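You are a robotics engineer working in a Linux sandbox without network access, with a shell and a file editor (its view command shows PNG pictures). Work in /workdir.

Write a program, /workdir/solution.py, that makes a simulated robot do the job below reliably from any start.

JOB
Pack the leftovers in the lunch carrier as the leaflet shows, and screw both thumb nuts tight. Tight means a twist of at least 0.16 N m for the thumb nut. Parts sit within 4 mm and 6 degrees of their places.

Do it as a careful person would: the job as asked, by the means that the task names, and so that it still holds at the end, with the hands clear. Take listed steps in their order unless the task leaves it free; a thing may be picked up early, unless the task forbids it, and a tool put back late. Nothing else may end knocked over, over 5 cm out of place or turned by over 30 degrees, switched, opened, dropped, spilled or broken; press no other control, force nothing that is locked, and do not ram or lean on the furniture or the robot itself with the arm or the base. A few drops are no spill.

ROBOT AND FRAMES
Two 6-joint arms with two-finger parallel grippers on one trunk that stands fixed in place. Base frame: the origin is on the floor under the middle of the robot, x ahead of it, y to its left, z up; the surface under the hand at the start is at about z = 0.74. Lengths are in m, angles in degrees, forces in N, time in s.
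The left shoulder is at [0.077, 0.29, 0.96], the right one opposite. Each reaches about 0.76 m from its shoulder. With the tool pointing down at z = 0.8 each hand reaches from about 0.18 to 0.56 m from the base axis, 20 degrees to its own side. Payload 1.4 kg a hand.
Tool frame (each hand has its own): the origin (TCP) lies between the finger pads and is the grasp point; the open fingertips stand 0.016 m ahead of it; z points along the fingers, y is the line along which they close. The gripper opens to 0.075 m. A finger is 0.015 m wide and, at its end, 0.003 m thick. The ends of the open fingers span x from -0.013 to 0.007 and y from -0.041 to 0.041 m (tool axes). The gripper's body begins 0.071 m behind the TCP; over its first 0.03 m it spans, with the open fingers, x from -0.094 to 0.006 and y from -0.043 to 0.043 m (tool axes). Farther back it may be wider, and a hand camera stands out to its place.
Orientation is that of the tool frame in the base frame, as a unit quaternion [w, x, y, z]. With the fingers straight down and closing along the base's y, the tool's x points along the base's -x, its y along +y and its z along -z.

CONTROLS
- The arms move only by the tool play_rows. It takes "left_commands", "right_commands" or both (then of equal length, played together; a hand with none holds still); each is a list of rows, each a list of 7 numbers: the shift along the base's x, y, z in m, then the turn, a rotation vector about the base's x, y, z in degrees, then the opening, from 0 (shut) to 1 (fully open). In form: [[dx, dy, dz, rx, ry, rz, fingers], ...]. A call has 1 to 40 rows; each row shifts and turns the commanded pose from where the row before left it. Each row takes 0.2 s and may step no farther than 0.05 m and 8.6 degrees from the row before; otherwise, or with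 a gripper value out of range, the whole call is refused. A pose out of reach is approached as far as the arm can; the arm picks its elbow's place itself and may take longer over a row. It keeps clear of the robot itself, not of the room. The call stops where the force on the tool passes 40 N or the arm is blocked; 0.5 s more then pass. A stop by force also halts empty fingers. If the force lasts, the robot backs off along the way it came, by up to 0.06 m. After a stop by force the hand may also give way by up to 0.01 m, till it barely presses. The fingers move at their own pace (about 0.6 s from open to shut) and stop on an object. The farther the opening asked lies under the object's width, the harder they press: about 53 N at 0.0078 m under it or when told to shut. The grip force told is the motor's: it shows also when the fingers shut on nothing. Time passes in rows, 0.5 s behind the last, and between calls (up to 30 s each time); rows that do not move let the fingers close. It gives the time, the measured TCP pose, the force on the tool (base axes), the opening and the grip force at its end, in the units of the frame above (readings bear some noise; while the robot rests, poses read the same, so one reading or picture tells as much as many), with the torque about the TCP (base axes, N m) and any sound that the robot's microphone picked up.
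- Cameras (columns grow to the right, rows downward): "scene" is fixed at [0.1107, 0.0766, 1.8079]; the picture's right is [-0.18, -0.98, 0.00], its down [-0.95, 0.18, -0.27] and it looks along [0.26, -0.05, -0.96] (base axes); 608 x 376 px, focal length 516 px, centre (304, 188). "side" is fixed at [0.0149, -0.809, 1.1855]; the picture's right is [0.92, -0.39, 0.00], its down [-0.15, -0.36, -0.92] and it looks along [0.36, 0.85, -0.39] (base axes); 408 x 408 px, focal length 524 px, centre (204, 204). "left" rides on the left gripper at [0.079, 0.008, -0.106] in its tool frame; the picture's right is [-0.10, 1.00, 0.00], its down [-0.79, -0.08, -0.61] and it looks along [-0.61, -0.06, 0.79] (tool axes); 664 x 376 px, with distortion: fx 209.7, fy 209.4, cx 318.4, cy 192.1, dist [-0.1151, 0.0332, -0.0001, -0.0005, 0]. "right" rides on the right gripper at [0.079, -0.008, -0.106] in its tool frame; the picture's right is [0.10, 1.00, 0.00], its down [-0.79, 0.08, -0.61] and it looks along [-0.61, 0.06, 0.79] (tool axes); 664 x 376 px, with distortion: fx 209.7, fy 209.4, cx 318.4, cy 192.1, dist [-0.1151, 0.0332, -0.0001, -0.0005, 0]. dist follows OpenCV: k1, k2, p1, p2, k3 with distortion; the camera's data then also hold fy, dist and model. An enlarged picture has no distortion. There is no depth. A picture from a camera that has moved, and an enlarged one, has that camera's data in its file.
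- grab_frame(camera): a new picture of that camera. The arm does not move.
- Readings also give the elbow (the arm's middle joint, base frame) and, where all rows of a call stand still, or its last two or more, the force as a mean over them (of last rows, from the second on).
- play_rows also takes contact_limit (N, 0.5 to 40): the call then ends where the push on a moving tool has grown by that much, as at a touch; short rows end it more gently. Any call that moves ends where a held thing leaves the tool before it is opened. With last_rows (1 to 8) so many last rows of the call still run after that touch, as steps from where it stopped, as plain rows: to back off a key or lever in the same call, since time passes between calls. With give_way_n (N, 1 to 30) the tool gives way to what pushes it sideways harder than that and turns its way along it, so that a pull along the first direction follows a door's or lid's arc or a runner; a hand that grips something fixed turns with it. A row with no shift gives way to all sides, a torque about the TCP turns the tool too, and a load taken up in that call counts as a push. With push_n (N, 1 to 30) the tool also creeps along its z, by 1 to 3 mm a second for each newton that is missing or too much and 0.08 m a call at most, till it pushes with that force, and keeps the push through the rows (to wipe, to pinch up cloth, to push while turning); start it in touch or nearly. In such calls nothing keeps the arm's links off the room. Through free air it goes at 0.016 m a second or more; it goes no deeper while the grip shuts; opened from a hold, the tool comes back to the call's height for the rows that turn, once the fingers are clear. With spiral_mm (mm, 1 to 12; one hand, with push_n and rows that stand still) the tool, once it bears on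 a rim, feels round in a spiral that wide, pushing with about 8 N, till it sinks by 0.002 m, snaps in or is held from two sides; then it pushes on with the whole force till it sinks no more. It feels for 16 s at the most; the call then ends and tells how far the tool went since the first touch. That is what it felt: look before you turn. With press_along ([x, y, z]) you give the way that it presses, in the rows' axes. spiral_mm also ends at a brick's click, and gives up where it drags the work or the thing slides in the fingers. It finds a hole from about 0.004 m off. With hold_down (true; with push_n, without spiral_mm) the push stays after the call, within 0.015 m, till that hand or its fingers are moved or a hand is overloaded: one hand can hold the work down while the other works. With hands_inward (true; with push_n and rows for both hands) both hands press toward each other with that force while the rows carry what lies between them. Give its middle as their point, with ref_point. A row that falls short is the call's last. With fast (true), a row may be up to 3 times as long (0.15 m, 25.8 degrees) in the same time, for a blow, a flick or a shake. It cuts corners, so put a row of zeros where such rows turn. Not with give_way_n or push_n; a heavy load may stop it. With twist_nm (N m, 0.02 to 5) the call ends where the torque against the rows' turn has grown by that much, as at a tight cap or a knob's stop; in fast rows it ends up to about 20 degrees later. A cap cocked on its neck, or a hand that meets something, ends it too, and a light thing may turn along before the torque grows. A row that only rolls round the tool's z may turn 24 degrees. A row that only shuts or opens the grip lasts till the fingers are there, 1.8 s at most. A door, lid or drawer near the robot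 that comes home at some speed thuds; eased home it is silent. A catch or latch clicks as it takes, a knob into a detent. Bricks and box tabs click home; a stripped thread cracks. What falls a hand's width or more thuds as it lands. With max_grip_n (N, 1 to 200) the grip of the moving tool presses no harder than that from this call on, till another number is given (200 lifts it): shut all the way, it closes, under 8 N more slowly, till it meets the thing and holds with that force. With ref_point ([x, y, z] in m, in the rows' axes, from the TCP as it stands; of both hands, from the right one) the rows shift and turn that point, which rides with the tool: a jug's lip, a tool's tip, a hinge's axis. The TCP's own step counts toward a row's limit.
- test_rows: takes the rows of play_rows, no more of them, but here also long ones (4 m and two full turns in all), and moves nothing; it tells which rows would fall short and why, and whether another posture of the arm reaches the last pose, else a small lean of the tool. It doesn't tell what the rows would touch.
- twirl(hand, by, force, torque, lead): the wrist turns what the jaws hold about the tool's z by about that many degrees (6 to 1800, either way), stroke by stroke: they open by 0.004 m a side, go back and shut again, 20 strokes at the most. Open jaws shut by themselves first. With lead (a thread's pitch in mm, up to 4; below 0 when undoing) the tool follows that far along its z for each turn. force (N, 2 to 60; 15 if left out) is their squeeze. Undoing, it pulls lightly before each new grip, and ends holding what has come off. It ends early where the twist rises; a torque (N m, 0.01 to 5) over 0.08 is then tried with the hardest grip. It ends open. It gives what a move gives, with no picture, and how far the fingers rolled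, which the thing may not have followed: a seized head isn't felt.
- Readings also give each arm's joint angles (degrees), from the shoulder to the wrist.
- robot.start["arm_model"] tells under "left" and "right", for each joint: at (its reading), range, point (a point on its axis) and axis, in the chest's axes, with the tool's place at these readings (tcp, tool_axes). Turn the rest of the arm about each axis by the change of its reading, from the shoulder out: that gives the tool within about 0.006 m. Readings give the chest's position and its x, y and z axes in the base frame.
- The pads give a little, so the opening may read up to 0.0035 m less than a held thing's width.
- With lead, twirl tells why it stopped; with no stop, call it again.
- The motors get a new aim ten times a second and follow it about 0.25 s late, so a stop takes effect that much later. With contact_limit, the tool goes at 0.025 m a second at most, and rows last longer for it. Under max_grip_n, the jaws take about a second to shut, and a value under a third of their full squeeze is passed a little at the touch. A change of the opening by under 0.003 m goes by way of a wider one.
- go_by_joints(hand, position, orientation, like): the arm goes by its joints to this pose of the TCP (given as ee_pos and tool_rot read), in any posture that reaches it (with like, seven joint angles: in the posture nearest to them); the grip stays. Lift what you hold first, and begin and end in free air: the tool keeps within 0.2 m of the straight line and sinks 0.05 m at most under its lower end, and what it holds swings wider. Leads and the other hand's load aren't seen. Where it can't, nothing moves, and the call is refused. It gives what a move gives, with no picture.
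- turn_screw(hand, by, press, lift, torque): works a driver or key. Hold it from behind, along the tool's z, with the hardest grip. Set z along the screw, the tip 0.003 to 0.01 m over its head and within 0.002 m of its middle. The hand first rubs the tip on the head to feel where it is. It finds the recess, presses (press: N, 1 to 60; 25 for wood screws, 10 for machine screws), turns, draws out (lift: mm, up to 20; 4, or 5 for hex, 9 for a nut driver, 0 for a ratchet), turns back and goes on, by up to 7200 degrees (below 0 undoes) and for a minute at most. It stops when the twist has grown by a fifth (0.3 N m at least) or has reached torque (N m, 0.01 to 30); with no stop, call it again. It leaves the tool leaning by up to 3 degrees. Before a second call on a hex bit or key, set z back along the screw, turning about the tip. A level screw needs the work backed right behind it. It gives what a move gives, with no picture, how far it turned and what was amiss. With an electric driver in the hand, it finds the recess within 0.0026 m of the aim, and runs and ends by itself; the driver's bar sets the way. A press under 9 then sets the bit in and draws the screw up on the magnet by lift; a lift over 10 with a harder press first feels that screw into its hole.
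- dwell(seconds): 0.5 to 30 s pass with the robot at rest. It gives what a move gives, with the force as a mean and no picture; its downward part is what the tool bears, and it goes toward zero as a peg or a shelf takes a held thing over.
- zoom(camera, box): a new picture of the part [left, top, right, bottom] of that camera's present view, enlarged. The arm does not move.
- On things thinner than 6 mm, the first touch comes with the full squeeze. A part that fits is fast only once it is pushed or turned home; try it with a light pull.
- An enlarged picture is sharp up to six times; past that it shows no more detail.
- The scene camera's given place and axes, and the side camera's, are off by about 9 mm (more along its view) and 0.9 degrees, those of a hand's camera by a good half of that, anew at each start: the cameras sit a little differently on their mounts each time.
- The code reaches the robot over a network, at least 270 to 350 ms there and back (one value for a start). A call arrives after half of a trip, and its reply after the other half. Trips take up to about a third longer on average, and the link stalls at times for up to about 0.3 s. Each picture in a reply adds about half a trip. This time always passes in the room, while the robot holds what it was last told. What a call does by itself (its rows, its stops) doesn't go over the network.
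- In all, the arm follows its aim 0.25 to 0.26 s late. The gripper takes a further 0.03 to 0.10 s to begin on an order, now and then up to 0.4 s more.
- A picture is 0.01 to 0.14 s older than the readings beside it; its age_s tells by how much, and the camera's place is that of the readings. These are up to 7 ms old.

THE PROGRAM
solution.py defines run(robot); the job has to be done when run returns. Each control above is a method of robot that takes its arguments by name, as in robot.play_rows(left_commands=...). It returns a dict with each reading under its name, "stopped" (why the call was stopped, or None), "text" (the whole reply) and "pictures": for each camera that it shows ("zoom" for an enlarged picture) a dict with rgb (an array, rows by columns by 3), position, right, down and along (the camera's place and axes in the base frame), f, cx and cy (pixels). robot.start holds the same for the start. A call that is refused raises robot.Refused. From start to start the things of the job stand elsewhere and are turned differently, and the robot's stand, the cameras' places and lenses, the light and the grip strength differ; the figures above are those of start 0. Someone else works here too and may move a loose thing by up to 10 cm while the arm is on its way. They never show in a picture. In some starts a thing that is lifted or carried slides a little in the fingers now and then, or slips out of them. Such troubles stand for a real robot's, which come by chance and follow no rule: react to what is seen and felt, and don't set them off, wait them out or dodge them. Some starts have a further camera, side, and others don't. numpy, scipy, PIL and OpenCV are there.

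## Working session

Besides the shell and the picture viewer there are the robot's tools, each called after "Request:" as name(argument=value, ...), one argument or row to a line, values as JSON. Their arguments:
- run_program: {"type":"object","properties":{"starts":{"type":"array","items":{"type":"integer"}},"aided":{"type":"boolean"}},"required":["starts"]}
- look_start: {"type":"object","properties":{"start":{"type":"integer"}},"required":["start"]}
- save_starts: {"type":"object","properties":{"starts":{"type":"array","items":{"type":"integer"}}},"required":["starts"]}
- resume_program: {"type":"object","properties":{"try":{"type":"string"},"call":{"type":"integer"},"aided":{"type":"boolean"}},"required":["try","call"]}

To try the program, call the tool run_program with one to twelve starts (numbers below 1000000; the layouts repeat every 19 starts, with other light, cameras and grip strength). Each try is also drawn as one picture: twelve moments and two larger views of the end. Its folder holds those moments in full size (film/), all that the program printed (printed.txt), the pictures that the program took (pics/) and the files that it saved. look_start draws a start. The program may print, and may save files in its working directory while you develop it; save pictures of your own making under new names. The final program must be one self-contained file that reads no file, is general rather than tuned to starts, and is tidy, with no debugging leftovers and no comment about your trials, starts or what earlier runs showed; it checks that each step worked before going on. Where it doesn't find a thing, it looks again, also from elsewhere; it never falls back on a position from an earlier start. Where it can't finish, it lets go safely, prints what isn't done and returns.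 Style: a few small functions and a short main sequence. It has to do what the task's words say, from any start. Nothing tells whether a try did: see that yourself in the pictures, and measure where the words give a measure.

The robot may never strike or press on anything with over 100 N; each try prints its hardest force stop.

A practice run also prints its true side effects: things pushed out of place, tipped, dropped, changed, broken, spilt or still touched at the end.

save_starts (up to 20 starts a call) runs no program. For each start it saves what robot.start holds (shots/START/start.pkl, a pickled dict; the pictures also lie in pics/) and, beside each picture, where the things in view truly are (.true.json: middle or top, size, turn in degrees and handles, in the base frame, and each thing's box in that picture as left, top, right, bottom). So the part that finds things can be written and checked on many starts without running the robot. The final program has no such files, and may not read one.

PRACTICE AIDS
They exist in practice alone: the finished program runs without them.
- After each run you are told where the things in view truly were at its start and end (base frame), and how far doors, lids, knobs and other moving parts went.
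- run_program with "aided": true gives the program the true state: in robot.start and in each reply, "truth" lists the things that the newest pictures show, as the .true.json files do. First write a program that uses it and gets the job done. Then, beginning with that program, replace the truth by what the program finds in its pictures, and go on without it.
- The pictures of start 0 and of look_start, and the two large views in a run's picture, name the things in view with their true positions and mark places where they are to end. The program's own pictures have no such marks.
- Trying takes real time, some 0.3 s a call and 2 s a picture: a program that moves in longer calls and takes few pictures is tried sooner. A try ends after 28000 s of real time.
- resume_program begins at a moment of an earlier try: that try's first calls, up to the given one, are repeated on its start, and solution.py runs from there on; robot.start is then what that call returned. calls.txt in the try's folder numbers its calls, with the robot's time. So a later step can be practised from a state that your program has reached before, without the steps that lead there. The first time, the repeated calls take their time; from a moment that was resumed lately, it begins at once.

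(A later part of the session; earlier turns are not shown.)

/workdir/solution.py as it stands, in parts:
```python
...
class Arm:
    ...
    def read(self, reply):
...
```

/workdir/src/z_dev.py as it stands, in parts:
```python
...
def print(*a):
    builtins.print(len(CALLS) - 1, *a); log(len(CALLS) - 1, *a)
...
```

Request:
run_program(
  starts=[250,251,252,253,254,255,256,257,258,259,260,261],
)

```text
start 250: the program ran to its end; ended at 1555 s after 484 calls; force stops 0; side effects: none; picture: runs/040_start250/film.png
truly, at the start (base frame, m): carrier frame middle [0.514, 0.09, 0.821], turned -90.0 degrees; fried rice tier middle [0.518, 0.449, 0.762], turned -19.0 degrees; chicken tier middle [0.527, 0.288, 0.762], turned -89.0 degrees; broccoli tier middle [0.395, 0.252, 0.762], turned -96.0 degrees; inner lid middle [0.386, -0.035, 0.747], turned -93.0 degrees; inner lid middle [0.497, -0.272, 0.747], turned 105.0 degrees; carrier cover middle [0.532, -0.088, 0.762], turned -86.0 degrees; thumb nut middle [0.393, 0.406, 0.748], turned -94.0 degrees; thumb nut middle [0.405, -0.162, 0.748], turned -19.0 degrees; carrier leaflet middle [0.658, 0.09, 0.888], turned -90.0 degrees
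truly, at the end (base frame, m): carrier frame middle [0.421, -0.006, 0.821], turned -98.0 degrees; fried rice tier middle [0.421, -0.005, 0.771], turned -98.0 degrees; chicken tier middle [0.421, -0.006, 0.817], turned -98.0 degrees; broccoli tier middle [0.421, -0.005, 0.862], turned -98.0 degrees; inner lid middle [0.421, -0.006, 0.788], turned -56.0 degrees; inner lid middle [0.42, -0.007, 0.833], turned 112.0 degrees; carrier cover middle [0.422, -0.006, 0.906], turned -98.0 degrees; thumb nut middle [0.413, -0.065, 0.896], turned -34.0 degrees; thumb nut middle [0.429, 0.054, 0.897], turned -70.0 degrees; window log middle [0.384, -0.66, 0.754], turned -92.0 degrees; short log middle [0.454, -0.53, 0.754], turned -3.0 degrees; door log middle [0.444, -0.66, 0.754], turned -87.0 degrees; window log middle [0.509, -0.66, 0.754], turned -88.0 degrees
Done.

start 251: the program ran to its end; ended at 1724 s after 534 calls; force stops 0; side effects: none; picture: runs/040_start251/film.png
truly, at the start (base frame, m): carrier frame middle [0.464, -0.01, 0.821], turned -90.0 degrees; fried rice tier middle [0.412, 0.354, 0.762], turned 163.0 degrees; chicken tier middle [0.48, 0.165, 0.762], turned -86.0 degrees; broccoli tier middle [0.355, 0.191, 0.762], turned -98.0 degrees; inner lid middle [0.34, -0.152, 0.747], turned -98.0 degrees; inner lid middle [0.407, -0.342, 0.747], turned -76.0 degrees; carrier cover middle [0.475, -0.182, 0.762], turned -86.0 degrees; thumb nut middle [0.379, -0.027, 0.748], turned 7.0 degrees; thumb nut middle [0.313, 0.032, 0.748], turned -45.0 degrees; carrier leaflet middle [0.616, -0.021, 0.888], turned -90.0 degrees
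truly, at the end (base frame, m): carrier frame middle [0.462, -0.01, 0.821], turned -94.0 degrees; fried rice tier middle [0.462, -0.01, 0.771], turned 86.0 degrees; chicken tier middle [0.462, -0.01, 0.817], turned -94.0 degrees; broccoli tier middle [0.462, -0.01, 0.862], turned -95.0 degrees; inner lid middle [0.462, -0.009, 0.788], turned -73.0 degrees; inner lid middle [0.461, -0.01, 0.833], turned -35.0 degrees; carrier cover middle [0.461, -0.011, 0.906], turned -94.0 degrees; thumb nut middle [0.458, -0.07, 0.897], turned 63.0 degrees; thumb nut middle [0.467, 0.05, 0.896], turned 22.0 degrees; short log middle [0.404, -0.63, 0.754], turned -3.0 degrees; window log middle [0.334, -0.76, 0.754], turned -92.0 degrees; door log middle [0.394, -0.76, 0.754], turned -87.0 degrees; window log middle [0.459, -0.76, 0.754], turned -88.0 degrees
Done.

start 252: the program ran to its end; ended at 1554 s after 480 calls; force stops 0; side effects: none; picture: runs/040_start252/film.png
truly, at the start (base frame, m): carrier frame middle [0.464, -0.01, 0.821], turned -90.0 degrees; fried rice tier middle [0.558, 0.354, 0.762], turned -44.0 degrees; chicken tier middle [0.482, 0.165, 0.762], turned -88.0 degrees; broccoli tier middle [0.357, 0.187, 0.762], turned -83.0 degrees; inner lid middle [0.339, -0.138, 0.747], turned -94.0 degrees; inner lid middle [0.415, -0.36, 0.747], turned 118.0 degrees; carrier cover middle [0.475, -0.211, 0.762], turned -90.0 degrees; thumb nut middle [0.347, -0.045, 0.748], turned 107.0 degrees; thumb nut middle [0.297, 0.017, 0.748], turned 169.0 degrees; carrier leaflet middle [0.608, -0.01, 0.888], turned -90.0 degrees
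truly, at the end (base frame, m): carrier frame middle [0.46, -0.009, 0.821], turned -105.0 degrees; fried rice tier middle [0.46, -0.008, 0.771], turned -105.0 degrees; chicken tier middle [0.46, -0.009, 0.817], turned -105.0 degrees; broccoli tier middle [0.46, -0.009, 0.862], turned -105.0 degrees; inner lid middle [0.461, -0.008, 0.788], turned -82.0 degrees; inner lid middle [0.46, -0.009, 0.833], turned 145.0 degrees; carrier cover middle [0.459, -0.009, 0.906], turned -105.0 degrees; thumb nut middle [0.444, -0.067, 0.897], turned 60.0 degrees; thumb nut middle [0.476, 0.049, 0.896], turned -105.0 degrees; short log middle [0.404, -0.63, 0.754], turned -3.0 degrees; window log middle [0.334, -0.76, 0.754], turned -92.0 degrees; door log middle [0.394, -0.76, 0.754], turned -87.0 degrees; window log middle [0.459, -0.76, 0.754], turned -88.0 degrees
Trouble: the red tier is not where it was
Trouble: the left arm was stopped: stopped in row 7 (left hand): the held thing left the tool; the commanded pose is now the measured one
Done.

start 253: the program ran to its end; ended at 1603 s after 490 calls; force stops 0; side effects: none; picture: runs/040_start253/film.png
truly, at the start (base frame, m): carrier frame middle [0.514, -0.01, 0.821], turned -90.0 degrees; fried rice tier middle [0.566, 0.338, 0.762], turned 12.0 degrees; chicken tier middle [0.529, 0.182, 0.762], turned -96.0 degrees; broccoli tier middle [0.396, 0.161, 0.762], turned -98.0 degrees; inner lid middle [0.391, -0.198, 0.747], turned -103.0 degrees; inner lid middle [0.406, -0.378, 0.747], turned 88.0 degrees; carrier cover middle [0.528, -0.193, 0.762], turned -86.0 degrees; thumb nut middle [0.359, 0.023, 0.748], turned -106.0 degrees; thumb nut middle [0.406, 0.01, 0.748], turned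 103.0 degrees; carrier leaflet middle [0.658, -0.01, 0.888], turned -90.0 degrees
truly, at the end (base frame, m): carrier frame middle [0.516, -0.007, 0.821], turned -97.0 degrees; fried rice tier middle [0.516, -0.008, 0.771], turned -97.0 degrees; chicken tier middle [0.516, -0.008, 0.817], turned -97.0 degrees; broccoli tier middle [0.515, -0.007, 0.862], turned -97.0 degrees; inner lid middle [0.516, -0.009, 0.788], turned -80.0 degrees; inner lid middle [0.516, -0.008, 0.833], turned 126.0 degrees; carrier cover middle [0.515, -0.008, 0.906], turned -97.0 degrees; thumb nut middle [0.523, 0.052, 0.896], turned -55.0 degrees; thumb nut middle [0.508, -0.067, 0.897], turned 84.0 degrees; short log middle [0.454, -0.63, 0.754], turned -3.0 degrees; window log middle [0.384, -0.76, 0.754], turned -92.0 degrees; door log middle [0.444, -0.76, 0.754], turned -87.0 degrees
Trouble: the right arm was stopped: stopped in row 6 (right hand): the held thing left the tool; the commanded pose is now the measured one
Done.

start 254: the program ran to its end; ended at 1531 s after 460 calls; force stops 0; side effects: none; picture: runs/040_start254/film.png
truly, at the start (base frame, m): carrier frame middle [0.493, 0.05, 0.821], turned -90.0 degrees; fried rice tier middle [0.471, 0.408, 0.762], turned 163.0 degrees; chicken tier middle [0.53, 0.244, 0.762], turned -91.0 degrees; broccoli tier middle [0.379, 0.226, 0.762], turned -168.0 degrees; inner lid middle [0.381, -0.164, 0.747], turned 140.0 degrees; inner lid middle [0.395, -0.336, 0.747], turned -128.0 degrees; carrier cover middle [0.521, -0.139, 0.762], turned -85.0 degrees; thumb nut middle [0.359, 0.054, 0.748], turned -28.0 degrees; thumb nut middle [0.38, -0.032, 0.748], turned 34.0 degrees; carrier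 leaflet middle [0.658, 0.04, 0.888], turned -90.0 degrees
truly, at the end (base frame, m): carrier frame middle [0.469, 0.018, 0.821], turned -104.0 degrees; fried rice tier middle [0.469, 0.018, 0.771], turned 76.0 degrees; chicken tier middle [0.468, 0.018, 0.817], turned -104.0 degrees; broccoli tier middle [0.468, 0.018, 0.862], turned 76.0 degrees; inner lid middle [0.469, 0.018, 0.788], turned 172.0 degrees; inner lid middle [0.468, 0.018, 0.833], turned -97.0 degrees; carrier cover middle [0.468, 0.018, 0.906], turned -104.0 degrees; thumb nut middle [0.483, 0.076, 0.896], turned 88.0 degrees; thumb nut middle [0.455, -0.04, 0.897], turned 51.0 degrees; window log middle [0.384, -0.71, 0.754], turned -92.0 degrees; short log middle [0.454, -0.58, 0.754], turned -3.0 degrees; door log middle [0.444, -0.71, 0.754], turned -87.0 degrees
Done.

start 255: the program ran to its end; ended at 1448 s after 445 calls; force stops 0; side effects: none; picture: runs/040_start255/film.png
truly, at the start (base frame, m): carrier frame middle [0.464, -0.01, 0.821], turned -90.0 degrees; fried rice tier middle [0.491, 0.37, 0.762], turned -25.0 degrees; chicken tier middle [0.485, 0.164, 0.762], turned -91.0 degrees; broccoli tier middle [0.349, 0.171, 0.762], turned -99.0 degrees; inner lid middle [0.345, -0.161, 0.747], turned -80.0 degrees; inner lid middle [0.497, -0.375, 0.747], turned 76.0 degrees; carrier cover middle [0.474, -0.18, 0.762], turned -90.0 degrees; thumb nut middle [0.321, 0.053, 0.748], turned -35.0 degrees; thumb nut middle [0.358, -0.044, 0.748], turned -30.0 degrees; carrier leaflet middle [0.611, 0.061, 0.888], turned -90.0 degrees
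truly, at the end (base frame, m): carrier frame middle [0.461, -0.006, 0.821], turned -101.0 degrees; fried rice tier middle [0.461, -0.007, 0.771], turned -102.0 degrees; chicken tier middle [0.462, -0.006, 0.817], turned -102.0 degrees; broccoli tier middle [0.461, -0.006, 0.862], turned -101.0 degrees; inner lid middle [0.461, -0.007, 0.788], turned -62.0 degrees; inner lid middle [0.462, -0.005, 0.833], turned 79.0 degrees; carrier cover middle [0.462, -0.006, 0.906], turned -102.0 degrees; thumb nut middle [0.473, 0.053, 0.896], turned 29.0 degrees; thumb nut middle [0.45, -0.065, 0.897], turned -71.0 degrees; short log middle [0.404, -0.63, 0.754], turned -3.0 degrees; window log middle [0.334, -0.76, 0.754], turned -92.0 degrees; door log middle [0.394, -0.76, 0.754], turned -87.0 degrees; window log middle [0.459, -0.76, 0.754], turned -88.0 degrees
Trouble: the lid is not where it was
Done.

start 256: the program ran to its end; ended at 1751 s after 536 calls; force stops 0; side effects: none; picture: runs/040_start256/film.png
truly, at the start (base frame, m): carrier frame middle [0.521, -0.01, 0.821], turned -87.0 degrees; fried rice tier middle [0.5, 0.369, 0.762], turned 180.0 degrees; chicken tier middle [0.529, 0.175, 0.762], turned -85.0 degrees; broccoli tier middle [0.389, 0.162, 0.762], turned -99.0 degrees; inner lid middle [0.377, -0.135, 0.747], turned 92.0 degrees; inner lid middle [0.444, -0.397, 0.747], turned -49.0 degrees; carrier cover middle [0.532, -0.221, 0.762], turned -89.0 degrees; thumb nut middle [0.382, 0.058, 0.748], turned 176.0 degrees; thumb nut middle [0.418, -0.018, 0.748], turned 60.0 degrees; carrier leaflet middle [0.663, -0.039, 0.888], turned -89.0 degrees
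truly, at the end (base frame, m): carrier frame middle [0.461, -0.009, 0.821], turned -104.0 degrees; fried rice tier middle [0.461, -0.01, 0.771], turned 76.0 degrees; chicken tier middle [0.461, -0.01, 0.817], turned -104.0 degrees; broccoli tier middle [0.46, -0.009, 0.862], turned -104.0 degrees; inner lid middle [0.461, -0.01, 0.788], turned 107.0 degrees; inner lid middle [0.461, -0.01, 0.833], turned -48.0 degrees; carrier cover middle [0.46, -0.01, 0.906], turned -104.0 degrees; thumb nut middle [0.476, 0.049, 0.896], turned -160.0 degrees; thumb nut middle [0.446, -0.068, 0.897], turned -1.0 degrees; short log middle [0.454, -0.63, 0.754], turned -3.0 degrees; window log middle [0.384, -0.76, 0.754], turned -92.0 degrees; door log middle [0.444, -0.76, 0.754], turned -87.0 degrees
Trouble: the nut is not where it was
Trouble: the right arm was stopped: out of reach
Done.

start 257: the program ran to its end; ended at 1527 s after 462 calls; force stops 0; side effects: none; picture: runs/040_start257/film.png
truly, at the start (base frame, m): carrier frame middle [0.46, 0.004, 0.821], turned -89.0 degrees; fried rice tier middle [0.515, 0.378, 0.762], turned 32.0 degrees; chicken tier middle [0.456, 0.208, 0.762], turned -87.0 degrees; broccoli tier middle [0.301, 0.25, 0.762], turned 93.0 degrees; inner lid middle [0.358, -0.155, 0.747], turned -93.0 degrees; inner lid middle [0.364, -0.353, 0.747], turned 2.0 degrees; carrier cover middle [0.482, -0.188, 0.762], turned -86.0 degrees; thumb nut middle [0.366, 0.403, 0.748], turned 49.0 degrees; thumb nut middle [0.302, -0.043, 0.748], turned 14.0 degrees; carrier leaflet middle [0.608, -0.01, 0.888], turned -90.0 degrees
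truly, at the end (base frame, m): carrier frame middle [0.458, 0.006, 0.821], turned -98.0 degrees; fried rice tier middle [0.459, 0.007, 0.771], turned -98.0 degrees; chicken tier middle [0.458, 0.006, 0.817], turned -99.0 degrees; broccoli tier middle [0.459, 0.007, 0.862], turned 82.0 degrees; inner lid middle [0.458, 0.006, 0.788], turned -71.0 degrees; inner lid middle [0.457, 0.005, 0.833], turned 68.0 degrees; carrier cover middle [0.459, 0.006, 0.906], turned -98.0 degrees; thumb nut middle [0.45, -0.053, 0.896], turned 100.0 degrees; thumb nut middle [0.467, 0.066, 0.897], turned -13.0 degrees; short log middle [0.404, -0.63, 0.754], turned -3.0 degrees; window log middle [0.334, -0.76, 0.754], turned -92.0 degrees; door log middle [0.394, -0.76, 0.754], turned -87.0 degrees; window log middle [0.459, -0.76, 0.754], turned -88.0 degrees
Done.

start 258: the program ran to its end; ended at 1694 s after 522 calls; force stops 0; side effects: none; picture: runs/040_start258/film.png
truly, at the start (base frame, m): carrier frame middle [0.526, 0.026, 0.821], turned -89.0 degrees; fried rice tier middle [0.456, 0.392, 0.762], turned 13.0 degrees; chicken tier middle [0.532, 0.215, 0.762], turned -88.0 degrees; broccoli tier middle [0.409, 0.225, 0.762], turned -93.0 degrees; inner lid middle [0.386, -0.066, 0.747], turned -82.0 degrees; inner lid middle [0.402, -0.241, 0.747], turned -84.0 degrees; carrier cover middle [0.529, -0.169, 0.762], turned 96.0 degrees; thumb nut middle [0.432, 0.043, 0.748], turned 62.0 degrees; thumb nut middle [0.412, 0.108, 0.748], turned 5.0 degrees; carrier leaflet middle [0.664, 0.041, 0.888], turned -91.0 degrees
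truly, at the end (base frame, m): carrier frame middle [0.492, 0.013, 0.821], turned -108.0 degrees; fried rice tier middle [0.491, 0.012, 0.771], turned -108.0 degrees; chicken tier middle [0.492, 0.013, 0.817], turned -108.0 degrees; broccoli tier middle [0.491, 0.013, 0.862], turned -108.0 degrees; inner lid middle [0.492, 0.013, 0.788], turned -85.0 degrees; inner lid middle [0.492, 0.012, 0.833], turned -73.0 degrees; carrier cover middle [0.491, 0.013, 0.906], turned 72.0 degrees; thumb nut middle [0.473, -0.044, 0.897], turned 42.0 degrees; thumb nut middle [0.51, 0.07, 0.896], turned 27.0 degrees; window log middle [0.384, -0.71, 0.754], turned -92.0 degrees; short log middle [0.454, -0.58, 0.754], turned -3.0 degrees; door log middle [0.444, -0.71, 0.754], turned -87.0 degrees
Done.

start 259: the program ran to its end; ended at 1745 s after 541 calls; force stops 0; side effects: none; picture: runs/040_start259/film.png
truly, at the start (base frame, m): carrier frame middle [0.464, 0.09, 0.821], turned -90.0 degrees; fried rice tier middle [0.478, 0.448, 0.762], turned 72.0 degrees; chicken tier middle [0.482, 0.265, 0.762], turned -88.0 degrees; broccoli tier middle [0.351, 0.277, 0.762], turned -98.0 degrees; inner lid middle [0.344, -0.087, 0.747], turned -88.0 degrees; inner lid middle [0.372, -0.285, 0.747], turned 105.0 degrees; carrier cover middle [0.472, -0.071, 0.762], turned -90.0 degrees; thumb nut middle [0.302, 0.166, 0.748], turned -65.0 degrees; thumb nut middle [0.604, -0.183, 0.748], turned 156.0 degrees; carrier leaflet middle [0.61, 0.086, 0.888], turned -90.0 degrees
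truly, at the end (base frame, m): carrier frame middle [0.388, 0.049, 0.821], turned -105.0 degrees; fried rice tier middle [0.388, 0.048, 0.771], turned -105.0 degrees; chicken tier middle [0.388, 0.048, 0.817], turned -105.0 degrees; broccoli tier middle [0.388, 0.049, 0.862], turned 75.0 degrees; inner lid middle [0.388, 0.048, 0.788], turned -87.0 degrees; inner lid middle [0.388, 0.049, 0.833], turned 149.0 degrees; carrier cover middle [0.388, 0.048, 0.906], turned -105.0 degrees; thumb nut middle [0.373, -0.009, 0.897], turned -63.0 degrees; thumb nut middle [0.403, 0.107, 0.896], turned -163.0 degrees; window log middle [0.334, -0.66, 0.754], turned -92.0 degrees; short log middle [0.404, -0.53, 0.754], turned -3.0 degrees; door log middle [0.394, -0.66, 0.754], turned -87.0 degrees; window log middle [0.459, -0.66, 0.754], turned -88.0 degrees
Trouble: the left arm was stopped: stopped in row 1 (left hand): the held thing left the tool; the commanded pose is now the measured one
Trouble: the yellow tier is not where it was
Done.

start 260: the program ran to its end; ended at 1437 s after 445 calls; force stops 0; side effects: none; picture: runs/040_start260/film.png
truly, at the start (base frame, m): carrier frame middle [0.474, 0.007, 0.821], turned -94.0 degrees; fried rice tier middle [0.56, 0.343, 0.762], turned 75.0 degrees; chicken tier middle [0.49, 0.175, 0.762], turned 90.0 degrees; broccoli tier middle [0.337, 0.193, 0.762], turned -105.0 degrees; inner lid middle [0.331, -0.209, 0.747], turned 107.0 degrees; inner lid middle [0.396, -0.355, 0.747], turned -153.0 degrees; carrier cover middle [0.462, -0.182, 0.762], turned -84.0 degrees; thumb nut middle [0.328, 0.072, 0.748], turned 132.0 degrees; thumb nut middle [0.315, -0.015, 0.748], turned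 101.0 degrees; carrier leaflet middle [0.608, -0.01, 0.888], turned -90.0 degrees
truly, at the end (base frame, m): carrier frame middle [0.473, 0.012, 0.821], turned -104.0 degrees; fried rice tier middle [0.473, 0.012, 0.771], turned -104.0 degrees; chicken tier middle [0.473, 0.012, 0.817], turned 76.0 degrees; broccoli tier middle [0.473, 0.012, 0.862], turned -104.0 degrees; inner lid middle [0.473, 0.012, 0.788], turned 153.0 degrees; inner lid middle [0.474, 0.012, 0.833], turned -109.0 degrees; carrier cover middle [0.473, 0.012, 0.906], turned -104.0 degrees; thumb nut middle [0.488, 0.07, 0.896], turned 175.0 degrees; thumb nut middle [0.458, -0.046, 0.897], turned 39.0 degrees; short log middle [0.404, -0.63, 0.754], turned -3.0 degrees; window log middle [0.334, -0.76, 0.754], turned -92.0 degrees; door log middle [0.394, -0.76, 0.754], turned -87.0 degrees; window log middle [0.459, -0.76, 0.754], turned -88.0 degrees
Done.

start 261: the program ran to its end; ended at 1494 s after 433 calls; force stops 0; side effects: none; picture: runs/040_start261/film.png
truly, at the start (base frame, m): carrier frame middle [0.464, -0.01, 0.821], turned -90.0 degrees; fried rice tier middle [0.414, 0.397, 0.762], turned -20.0 degrees; chicken tier middle [0.482, 0.173, 0.762], turned -93.0 degrees; broccoli tier middle [0.341, 0.164, 0.762], turned -94.0 degrees; inner lid middle [0.339, -0.158, 0.747], turned -89.0 degrees; inner lid middle [0.363, -0.28, 0.747], turned -91.0 degrees; carrier cover middle [0.479, -0.187, 0.762], turned -89.0 degrees; thumb nut middle [0.349, -0.013, 0.748], turned 38.0 degrees; thumb nut middle [0.426, 0.281, 0.748], turned 5.0 degrees; carrier leaflet middle [0.608, -0.01, 0.888], turned -90.0 degrees
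truly, at the end (base frame, m): carrier frame middle [0.46, -0.011, 0.821], turned -100.0 degrees; fried rice tier middle [0.461, -0.011, 0.771], turned -100.0 degrees; chicken tier middle [0.461, -0.01, 0.817], turned -100.0 degrees; broccoli tier middle [0.461, -0.01, 0.862], turned -100.0 degrees; inner lid middle [0.46, -0.011, 0.788], turned 171.0 degrees; inner lid middle [0.461, -0.011, 0.833], turned -40.0 degrees; carrier cover middle [0.46, -0.011, 0.906], turned -100.0 degrees; thumb nut middle [0.471, 0.048, 0.897], turned 28.0 degrees; thumb nut middle [0.449, -0.07, 0.896], turned 45.0 degrees; short log middle [0.404, -0.63, 0.754], turned -3.0 degrees; window log middle [0.334, -0.76, 0.754], turned -92.0 degrees; door log middle [0.394, -0.76, 0.754], turned -87.0 degrees; window log middle [0.459, -0.76, 0.754], turned -88.0 degrees
Trouble: the yellow tier is not where it was
Done.
```

View /workdir/runs/040_start250/film.png

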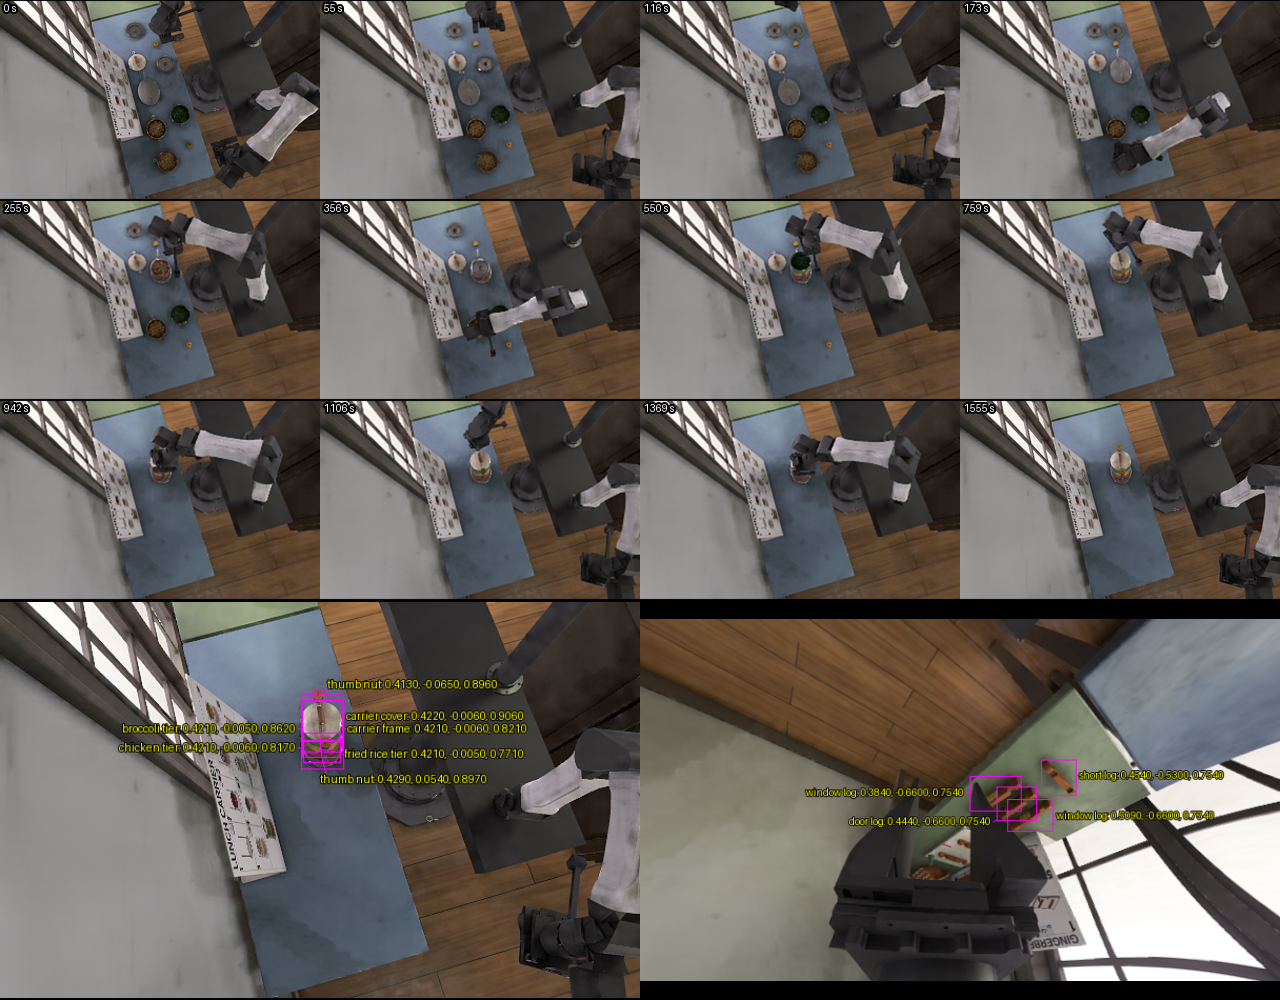

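```bash
cd /workdir; ls runs/040_start252 runs/040_start252/film; cat dev/sheet.py; for s in 252 253 259 256; do echo == $s; cat runs/040_start$s/printed.txt; grep -n -i "left the tool\|out of reach\|thud\|sound" runs/040_start$s/calls.txt | cut -c1-260 | head; done; head -5 runs/040_start252/calls.txt | cut -c1-300
```

```text
runs/040_start252:
calls.txt
film
film.png
pics
printed.txt
solution.py

runs/040_start252/film:
00_0s.png
01_54s.png
02_103s.png
03_187s.png
04_275s.png
05_389s.png
06_483s.png
07_670s.png
08_928s.png
09_1146s.png
10_1341s.png
11_1554s.png
import sys,glob,os
from PIL import Image, ImageDraw
def sheet(run, idxs, out, before=5, after=3, w=400):
    fs=sorted(glob.glob(f'/workdir/runs/{run}/pics/*.png'))
    nums=[int(os.path.basename(f).split('_')[0]) for f in fs]
    sel=[]
    for i in idxs:
        k=nums.index(i)
        sel+=fs[k-before:k+after]
    cols=4; h=int(w*0.62)
    S=Image.new('RGB',(cols*w,((len(sel)+cols-1)//cols)*h))
    for n,f in enumerate(sel):
        im=Image.open(f).convert('RGB'); im.thumbnail((w,h)); ImageDraw.Draw(im).text((3,3),os.path.basename(f),fill='yellow')
        S.paste(im,((n%cols)*w,(n//cols)*h))
    S.save(out)
if __name__=='__main__':
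    sheet(sys.argv[1],[int(a) for a in sys.argv[3:]],sys.argv[2])
def pics(run, lo, hi, out, cols=5, w=320, skip=()):
    fs=[f for f in sorted(glob.glob(f'/workdir/runs/{run}/pics/*.png')) if lo<=int(os.path.basename(f).split('_')[0])<=hi and int(os.path.basename(f).split('_')[0]) not in skip]
    h=int(w*0.6)
    S=Image.new('RGB',(cols*w,((len(fs)+cols-1)//cols)*h))
    for n,f in enumerate(fs):
        im=Image.open(f).convert('RGB'); im.thumbnail((w,h)); ImageDraw.Draw(im).text((3,3),os.path.basename(f),fill='yellow')
        S.paste(im,((n%cols)*w,(n//cols)*h))
    S.save(out)
== 252
Trouble: the red tier is not where it was
Trouble: the left arm was stopped: stopped in row 7 (left hand): the held thing left the tool; the commanded pose is now the measured one
Done.
== 253
Trouble: the right arm was stopped: stopped in row 6 (right hand): the held thing left the tool; the commanded pose is now the measured one
Done.
== 259
Trouble: the left arm was stopped: stopped in row 1 (left hand): the held thing left the tool; the commanded pose is now the measured one
Trouble: the yellow tier is not where it was
Done.
== 256
Trouble: the nut is not where it was
Trouble: the right arm was stopped: out of reach
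Done.
1 1.2 s play_rows
2 4.4 s play_rows
3 8.4 s play_rows
4 8.7 s zoom
5 9.2 s zoom
```

```bash
cd /workdir; python - <<'E'
import glob
from PIL import Image, ImageDraw
S=Image.new('RGB',(4*400,3*330))
for n,s in enumerate(range(250,262)):
    im=Image.open(f'runs/040_start{s}/film.png').convert('RGB')
    f=sorted(glob.glob(f'runs/040_start{s}/film/11_*'))[0]
    im=Image.open(f).convert('RGB')
    if n==0: print(im.size)
    im.thumbnail((400,330)); ImageDraw.Draw(im).text((3,3),str(s),fill='yellow')
    S.paste(im,((n%4)*400,(n//4)*260))
S.crop((0,0,1600,780)).save('/tmp/ends.png')
E
for s in 252 253 259; do ls runs/040_start$s/pics | grep png | wc -l; ls runs/040_start$s/pics | grep png | tr '\n' ' ' | cut -c1-1500; echo; done; cat runs/040_start252/pics/$(ls runs/040_start252/pics | grep json | sed -n 20p) | head -c 600
```

```text
(640, 400)
130
000_left.png 000_right.png 000_scene.png 000_side.png 005_zoom.png 006_zoom.png 007_zoom.png 010_zoom.png 011_left.png 014_zoom.png 015_left.png 019_zoom.png 020_right.png 023_zoom.png 025_right.png 028_scene.png 032_zoom.png 037_zoom.png 038_zoom.png 039_zoom.png 043_zoom.png 046_zoom.png 051_zoom.png 056_zoom.png 057_zoom.png 058_zoom.png 062_zoom.png 064_zoom.png 069_zoom.png 074_zoom.png 076_zoom.png 079_zoom.png 085_zoom.png 088_zoom.png 091_zoom.png 093_zoom.png 096_zoom.png 100_zoom.png 107_zoom.png 109_zoom.png 113_zoom.png 118_zoom.png 120_zoom.png 124_zoom.png 126_zoom.png 130_zoom.png 136_zoom.png 138_zoom.png 143_zoom.png 147_zoom.png 149_zoom.png 154_zoom.png 156_zoom.png 158_zoom.png 161_zoom.png 163_zoom.png 167_zoom.png 173_zoom.png 175_zoom.png 180_zoom.png 184_zoom.png 190_zoom.png 194_zoom.png 196_zoom.png 202_zoom.png 204_zoom.png 206_zoom.png 210_zoom.png 216_zoom.png 218_zoom.png 223_zoom.png 228_zoom.png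 230_zoom.png 232_zoom.png 234_zoom.png 239_zoom.png 244_zoom.png 246_zoom.png 251_zoom.png 257_zoom.png 260_zoom.png 262_zoom.png 265_zoom.png 269_zoom.png 272_zoom.png 274_zoom.png 279_zoom.png 283_zoom.png 286_zoom.png 289_zoom.png 291_zoom.png 296_zoom.png 301_zoom.png 305_zoom.png 309_zoom.png 314_zoom.png 316_zoom.png 319_zoom.png 321_zoom.png 325_zoom.png 330_zoom.png 332_zoom.png 334_zoom.png 338_zoom.png 343_zoom.png 346_zoom.png 357_zoom.png 366_zoom.png 376_zoom.png 386_zoom.png 391_zoom.png 397_zoom.png 400_zoom.png 410_zoom.png 420_zoom.png 

132
000_left.png 000_right.png 000_scene.png 000_side.png 004_zoom.png 005_zoom.png 007_zoom.png 010_zoom.png 011_left.png 014_zoom.png 015_left.png 019_zoom.png 020_right.png 023_zoom.png 024_right.png 028_scene.png 032_zoom.png 035_zoom.png 040_zoom.png 046_zoom.png 048_zoom.png 055_zoom.png 058_zoom.png 060_zoom.png 068_zoom.png 071_zoom.png 073_zoom.png 076_zoom.png 080_zoom.png 088_zoom.png 092_zoom.png 096_zoom.png 101_zoom.png 107_zoom.png 112_zoom.png 114_zoom.png 118_zoom.png 120_zoom.png 125_zoom.png 131_zoom.png 133_zoom.png 138_zoom.png 143_zoom.png 146_zoom.png 151_zoom.png 154_zoom.png 156_zoom.png 158_zoom.png 163_zoom.png 169_zoom.png 172_zoom.png 176_zoom.png 181_zoom.png 184_zoom.png 187_zoom.png 191_zoom.png 198_zoom.png 200_zoom.png 204_zoom.png 210_zoom.png 212_zoom.png 218_zoom.png 220_zoom.png 222_zoom.png 226_zoom.png 232_zoom.png 234_zoom.png 238_zoom.png 244_zoom.png 245_zoom.png 246_zoom.png 250_zoom.png 254_zoom.png 258_zoom.png 262_zoom.png 265_zoom.png 267_zoom.png 269_zoom.png 275_zoom.png 281_zoom.png 283_zoom.png 285_zoom.png 289_zoom.png 293_zoom.png 297_zoom.png 301_zoom.png 305_zoom.png 307_zoom.png 310_zoom.png 314_zoom.png 320_zoom.png 322_zoom.png 326_zoom.png 331_zoom.png 336_zoom.png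 339_zoom.png 343_zoom.png 345_zoom.png 348_zoom.png 353_zoom.png 355_zoom.png 358_zoom.png 361_zoom.png 363_zoom.png 367_zoom.png 371_zoom.png 374_zoom.png 385_zoom.png 395_zoom.png 405_zoom.png 414_zoom.png 415_zoom.png 421_zoom.png 423_zoom.png 434_zoom.png 

142
000_left.png 000_right.png 000_scene.png 000_side.png 004_zoom.png 005_zoom.png 006_zoom.png 009_zoom.png 010_left.png 013_zoom.png 014_left.png 018_zoom.png 019_right.png 022_zoom.png 024_right.png 027_scene.png 031_zoom.png 034_zoom.png 039_zoom.png 047_zoom.png 048_zoom.png 049_zoom.png 053_zoom.png 056_zoom.png 061_zoom.png 067_zoom.png 072_zoom.png 078_zoom.png 081_zoom.png 085_zoom.png 092_zoom.png 094_zoom.png 098_zoom.png 100_zoom.png 105_zoom.png 107_zoom.png 109_zoom.png 112_zoom.png 116_zoom.png 121_zoom.png 127_zoom.png 131_zoom.png 136_zoom.png 138_zoom.png 142_zoom.png 146_zoom.png 148_zoom.png 153_zoom.png 157_zoom.png 161_zoom.png 162_zoom.png 163_zoom.png 167_zoom.png 169_zoom.png 173_zoom.png 179_zoom.png 182_zoom.png 184_zoom.png 187_zoom.png 189_zoom.png 193_zoom.png 199_zoom.png 201_zoom.png 205_zoom.png 210_zoom.png 212_zoom.png 217_zoom.png 220_zoom.png 224_zoom.png 226_zoom.png 230_zoom.png 237_zoom.png 239_zoom.png 243_zoom.png 250_zoom.png 254_zoom.png 256_zoom.png 258_zoom.png 263_zoom.png 268_zoom.png 271_zoom.png 276_zoom.png 281_zoom.png 286_zoom.png 292_zoom.png 294_zoom.png 297_zoom.png 299_zoom.png 303_zoom.png 307_zoom.png 309_zoom.png 313_zoom.png 317_zoom.png 319_zoom.png 321_zoom.png 326_zoom.png 330_zoom.png 332_zoom.png 336_zoom.png 341_zoom.png 344_zoom.png 346_zoom.png 351_zoom.png 353_zoom.png 358_zoom.png 363_zoom.png 365_zoom.png 368_zoom.png 372_zoom.png 374_zoom.png 377_zoom.png 379_zoom.png 382_zoom.png 386_zoom.png 389_zoom.png 

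{"position": [0.1067, -0.0009, 1.8513], "right": [0.3146, -0.9492, 0.0], "down": [-0.9228, -0.3058, -0.2345], "along": [0.2226, 0.0738, -0.9721], "f": 850.9, "cx": 454.6, "cy": 298.9, "age_s": 0.087}
```

View /tmp/ends.png

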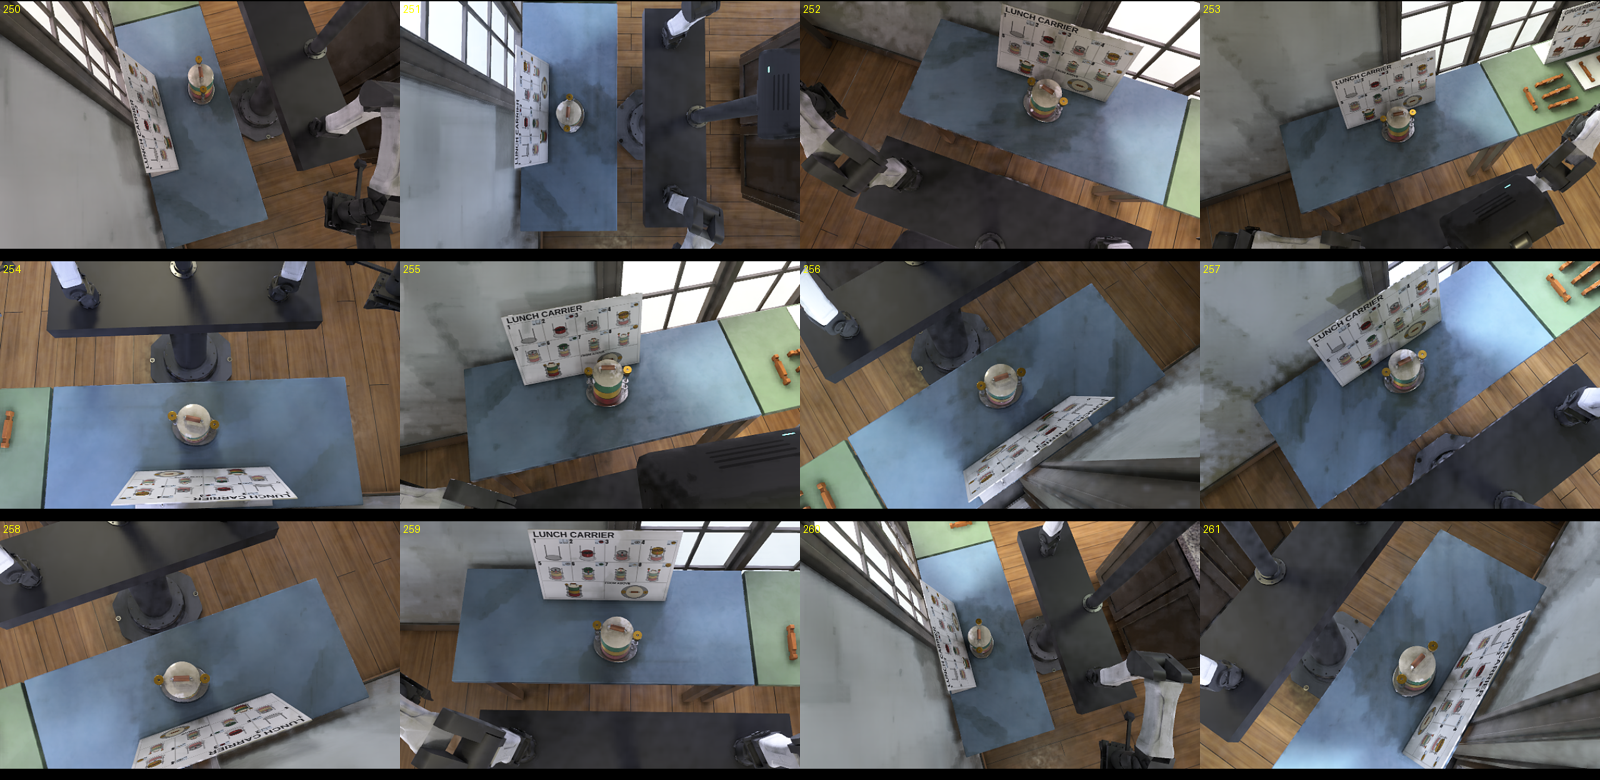

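```bash
cd /workdir; python - <<'E'
from PIL import Image, ImageDraw
rows=[(252,[43,46,51,56,62]),(253,[232,234,238,244,250]),(259,[31,34,39,47,53])]
w,h=320,220
S=Image.new('RGB',(5*w,3*h))
for r,(s,ids) in enumerate(rows):
    for c,i in enumerate(ids):
        im=Image.open(f'runs/040_start{s}/pics/{i:03d}_zoom.png').convert('RGB'); im.thumbnail((w,h)); ImageDraw.Draw(im).text((3,3),f'{s}/{i}',fill='yellow')
        S.paste(im,(c*w,r*h))
S.save('/tmp/slips.png')
E
sed -n 49,56p runs/040_start252/calls.txt; sed -n 236,244p runs/040_start253/calls.txt; sed -n 37,47p runs/040_start259/calls.txt; cmp solution.py runs/040_start261/solution.py && echo same; sed -n 1225,1280p solution.py
```

```text
49 173.8 s zoom
50 177.9 s play_rows
51 179.3 s play_rows
52 181.3 s play_rows
53 181.6 s zoom
54 184.2 s play_rows
55 187.4 s play_rows
56 190.6 s play_rows
236 650.6 s zoom
237 654.3 s play_rows
238 654.6 s zoom
239 659.0 s play_rows
240 659.4 s zoom
241 663.7 s play_rows
242 665.2 s play_rows
243 667.2 s play_rows
244 667.6 s zoom
37 104.2 s zoom
38 139.6 s play_rows
39 143.1 s play_rows
40 143.4 s zoom
41 147.1 s play_rows
42 147.6 s zoom
43 152.0 s play_rows
44 153.7 s play_rows
45 156.6 s play_rows
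46 156.9 s zoom
47 159.1 s play_rows
same
        self.packed.append(body)

    def play_of(self, nut):
        """The gap between the nut and the cover's ear."""
        cover = next(body for body in self.packed if body.kind is COVER)
        return (inv(cover.pose()) @ nut.pose())[2, 3] - 0.0052

    def strain(self, arm, nut, room):
        """Turns the held nut on in small steps; tells whether it bears well over the asked twist."""
        grip, twists = inv(nut.pose()) @ arm.tool.pose(), []
        for angle in np.arange(0, min(room, 24), 1.2):
            arm.swing([nut.pose() @ spin(-a * DEG) @ grip for a in (angle, angle + 1.2)], 0, rest=8, max_grip_n=200)
            twists.append(arm.twist - np.median(arm.idle_twists or [0.15]))
            if twists[-1] > 2.6 * TIGHT or sum(twist > 1.8 * TIGHT for twist in twists) == 4:
                return True
        return False

    def stroke(self, arm, nut, grips):
        """Turns the nut by up to a quarter turn and goes back; tells whether it is tight."""
        def reached():
            return min(range(2, len(grips)), key=lambda i: norm(nut.pose() @ grips[i] - arm.tool.pose()))

        loose = self.play_of(nut) > 0.0005
        tools = [raised(nut.pose() @ grip, -0.001) for grip in grips[::1 + loose]]
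        free = arm.swing(tools, 0, max_grip_n=35, twist_nm=2 * TIGHT)
        if not arm.holds(nut):
            raise Trouble('the fingers missed the nut')
        if free and loose:
            arm.idle_twists.append(arm.twist)
        tight = not free and self.strain(arm, nut, 90 - STEP * reached())
        nut.local = raised(nut.local, -PITCH * STEP * reached() / 360)
        arm.swing([nut.pose() @ grip for grip in grips[reached() // 2 * 2::-2]], NUT.opening)
        arm.learn(0.5 * (arm.reach(nut.pose() @ grips[0]) - arm.links.q))
        if not free:
            self.frame.forget(1, spread([3, 3, 0], [0, 0, 4]))
            self.see(arm, nut, ON_ROD)
        return tight

    def screw(self, number, play=-1):
        """Turns a nut till it is tight, or has no more than this play."""
        nut = [body for body in self.packed if body.kind is NUT][number]
        arm, grips = choose_stroke(self.arms, nut)
        for count in range(1, 81):
            if norm((nut.pose() @ grips[0] - arm.tool.pose())[:3, 3]) > 0.011:
                self.approach(arm, nut, grips[0], ON_ROD)
            if self.play_of(nut) < play or self.stroke(arm, nut, grips):
                break
            if count % 4 == 0:
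                self.see(arm, nut, ON_ROD)
        else:
            raise Trouble('the nut does not get tight')
        self.see(arm, nut, ON_ROD)
        arm.move(arm.nearest(raised(arm.tool.pose(), HOVER)), 0.08)
        if self.play_of(nut) > max(play, 0) + 0.002:
            raise Trouble('the nut is not down on the cover')
```

View /tmp/slips.png

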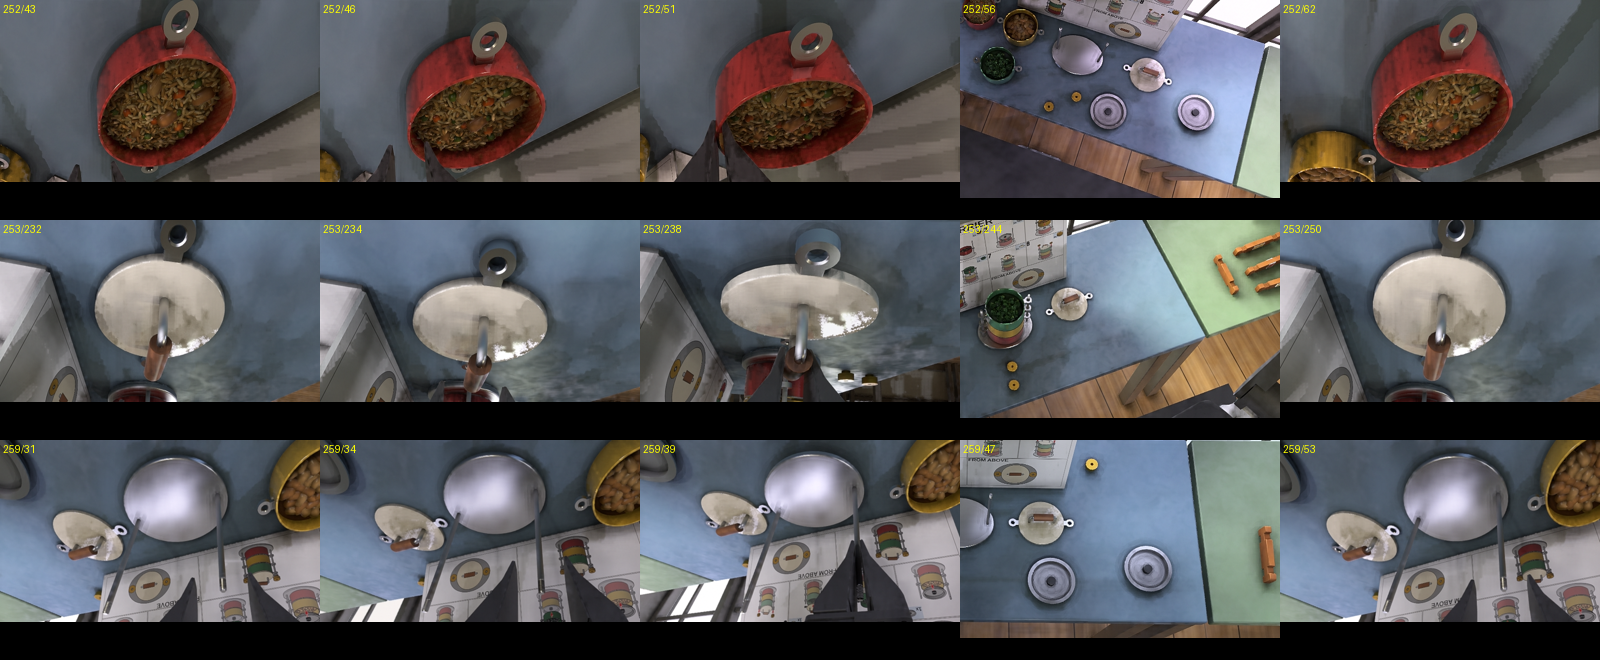

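```bash
cd /workdir; python - <<'E'
import ast,re,collections,tokenize,io
src=open('solution.py').read(); t=ast.parse(src)
words=collections.Counter(re.findall(r'[A-Za-z_][A-Za-z_0-9]*',src))
names=[]
for n in ast.walk(t):
    if isinstance(n,(ast.FunctionDef,ast.ClassDef)): names.append(n.name)
    if isinstance(n,(ast.Import,ast.ImportFrom)): names+=[a.asname or a.name for a in n.names]
for n in t.body:
    if isinstance(n,ast.Assign):
        names+=[x.id for tg in n.targets for x in ast.walk(tg) if isinstance(x,ast.Name)]
print('unused:',[n for n in names if words[n]<2])
print('comments:'); [print(' ',k.start[0],k.string) for k in tokenize.generate_tokens(io.StringIO(src).readline) if k.type==tokenize.COMMENT]
print('longest functions:',sorted(((n.end_lineno-n.lineno+1,n.name) for n in ast.walk(t) if isinstance(n,ast.FunctionDef)),reverse=True)[:5])
E
head -22 solution.py; grep -n -i -E "trial|earlier run|debug|seed|aided|\.pkl|imwrite|np\.load|np\.save|sleep" solution.py
```

```text
unused: ['run', '__str__']
comments:
  26 # Poses are 4 x 4 matrices.
  74 # The parts are made of cylinders, with the foot at z = 0 and the ears along x.
  131 # seen from above, a part is known by the top rim of the first one
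  132 # tool poses in the part's frame, the most wanted first
  133 # of the fingers on their way to the part
  134 # of the fingers when they hold it
  138 # height of their underside
  139 # the least that counts as a sighting
  165 # Corners of a finger in the tool frame, y counted outward from its pad, and its convex pieces.
  181 # Seeing: one Kalman filter holds the poses of the parts and the errors of the arms and cameras.
  384 # Moving: the arms are soft and sticky, so each move is read back and corrected.
  620 # Finding: rims are sought in the picture as it would look from straight above.
  801 # Planning: which arm takes a body, by which grip, and where on the table there is room.
  907 # The job.
  909 # The leaflet's order, and the height of each part's seat over the foot of the frame.
  912 # Where a hand camera looks round from: y, heading and lean.
  914 # How far a body may have moved since it was last seen, likely and at the worst, and the least match that counts.
longest functions: [(23, 'guesses'), (22, 'survey'), (22, 'examine'), (20, 'stroke'), (20, 'ease')]
"""Packs a three-tier lunch carrier and screws its two thumb nuts tight.

The outlines of the parts are fitted to the camera pictures. Each part is taken to its seat under the eye of the
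hand camera, and the nuts are turned stroke by stroke till they bear the twist."""
import copy
import itertools
from contextlib import suppress
from dataclasses import dataclass, replace

import cv2
import numpy as np
from numpy.linalg import inv, norm
from scipy.ndimage import maximum_filter
from scipy.signal import fftconvolve
from scipy.spatial.transform import Rotation

DEG = np.pi / 180
TABLE = 0.74
ROD_X, ROD_TOP, ABOVE_RODS, LID_PLUG = 0.06, 0.163, 0.178, 0.012


class Trouble(Exception):
```

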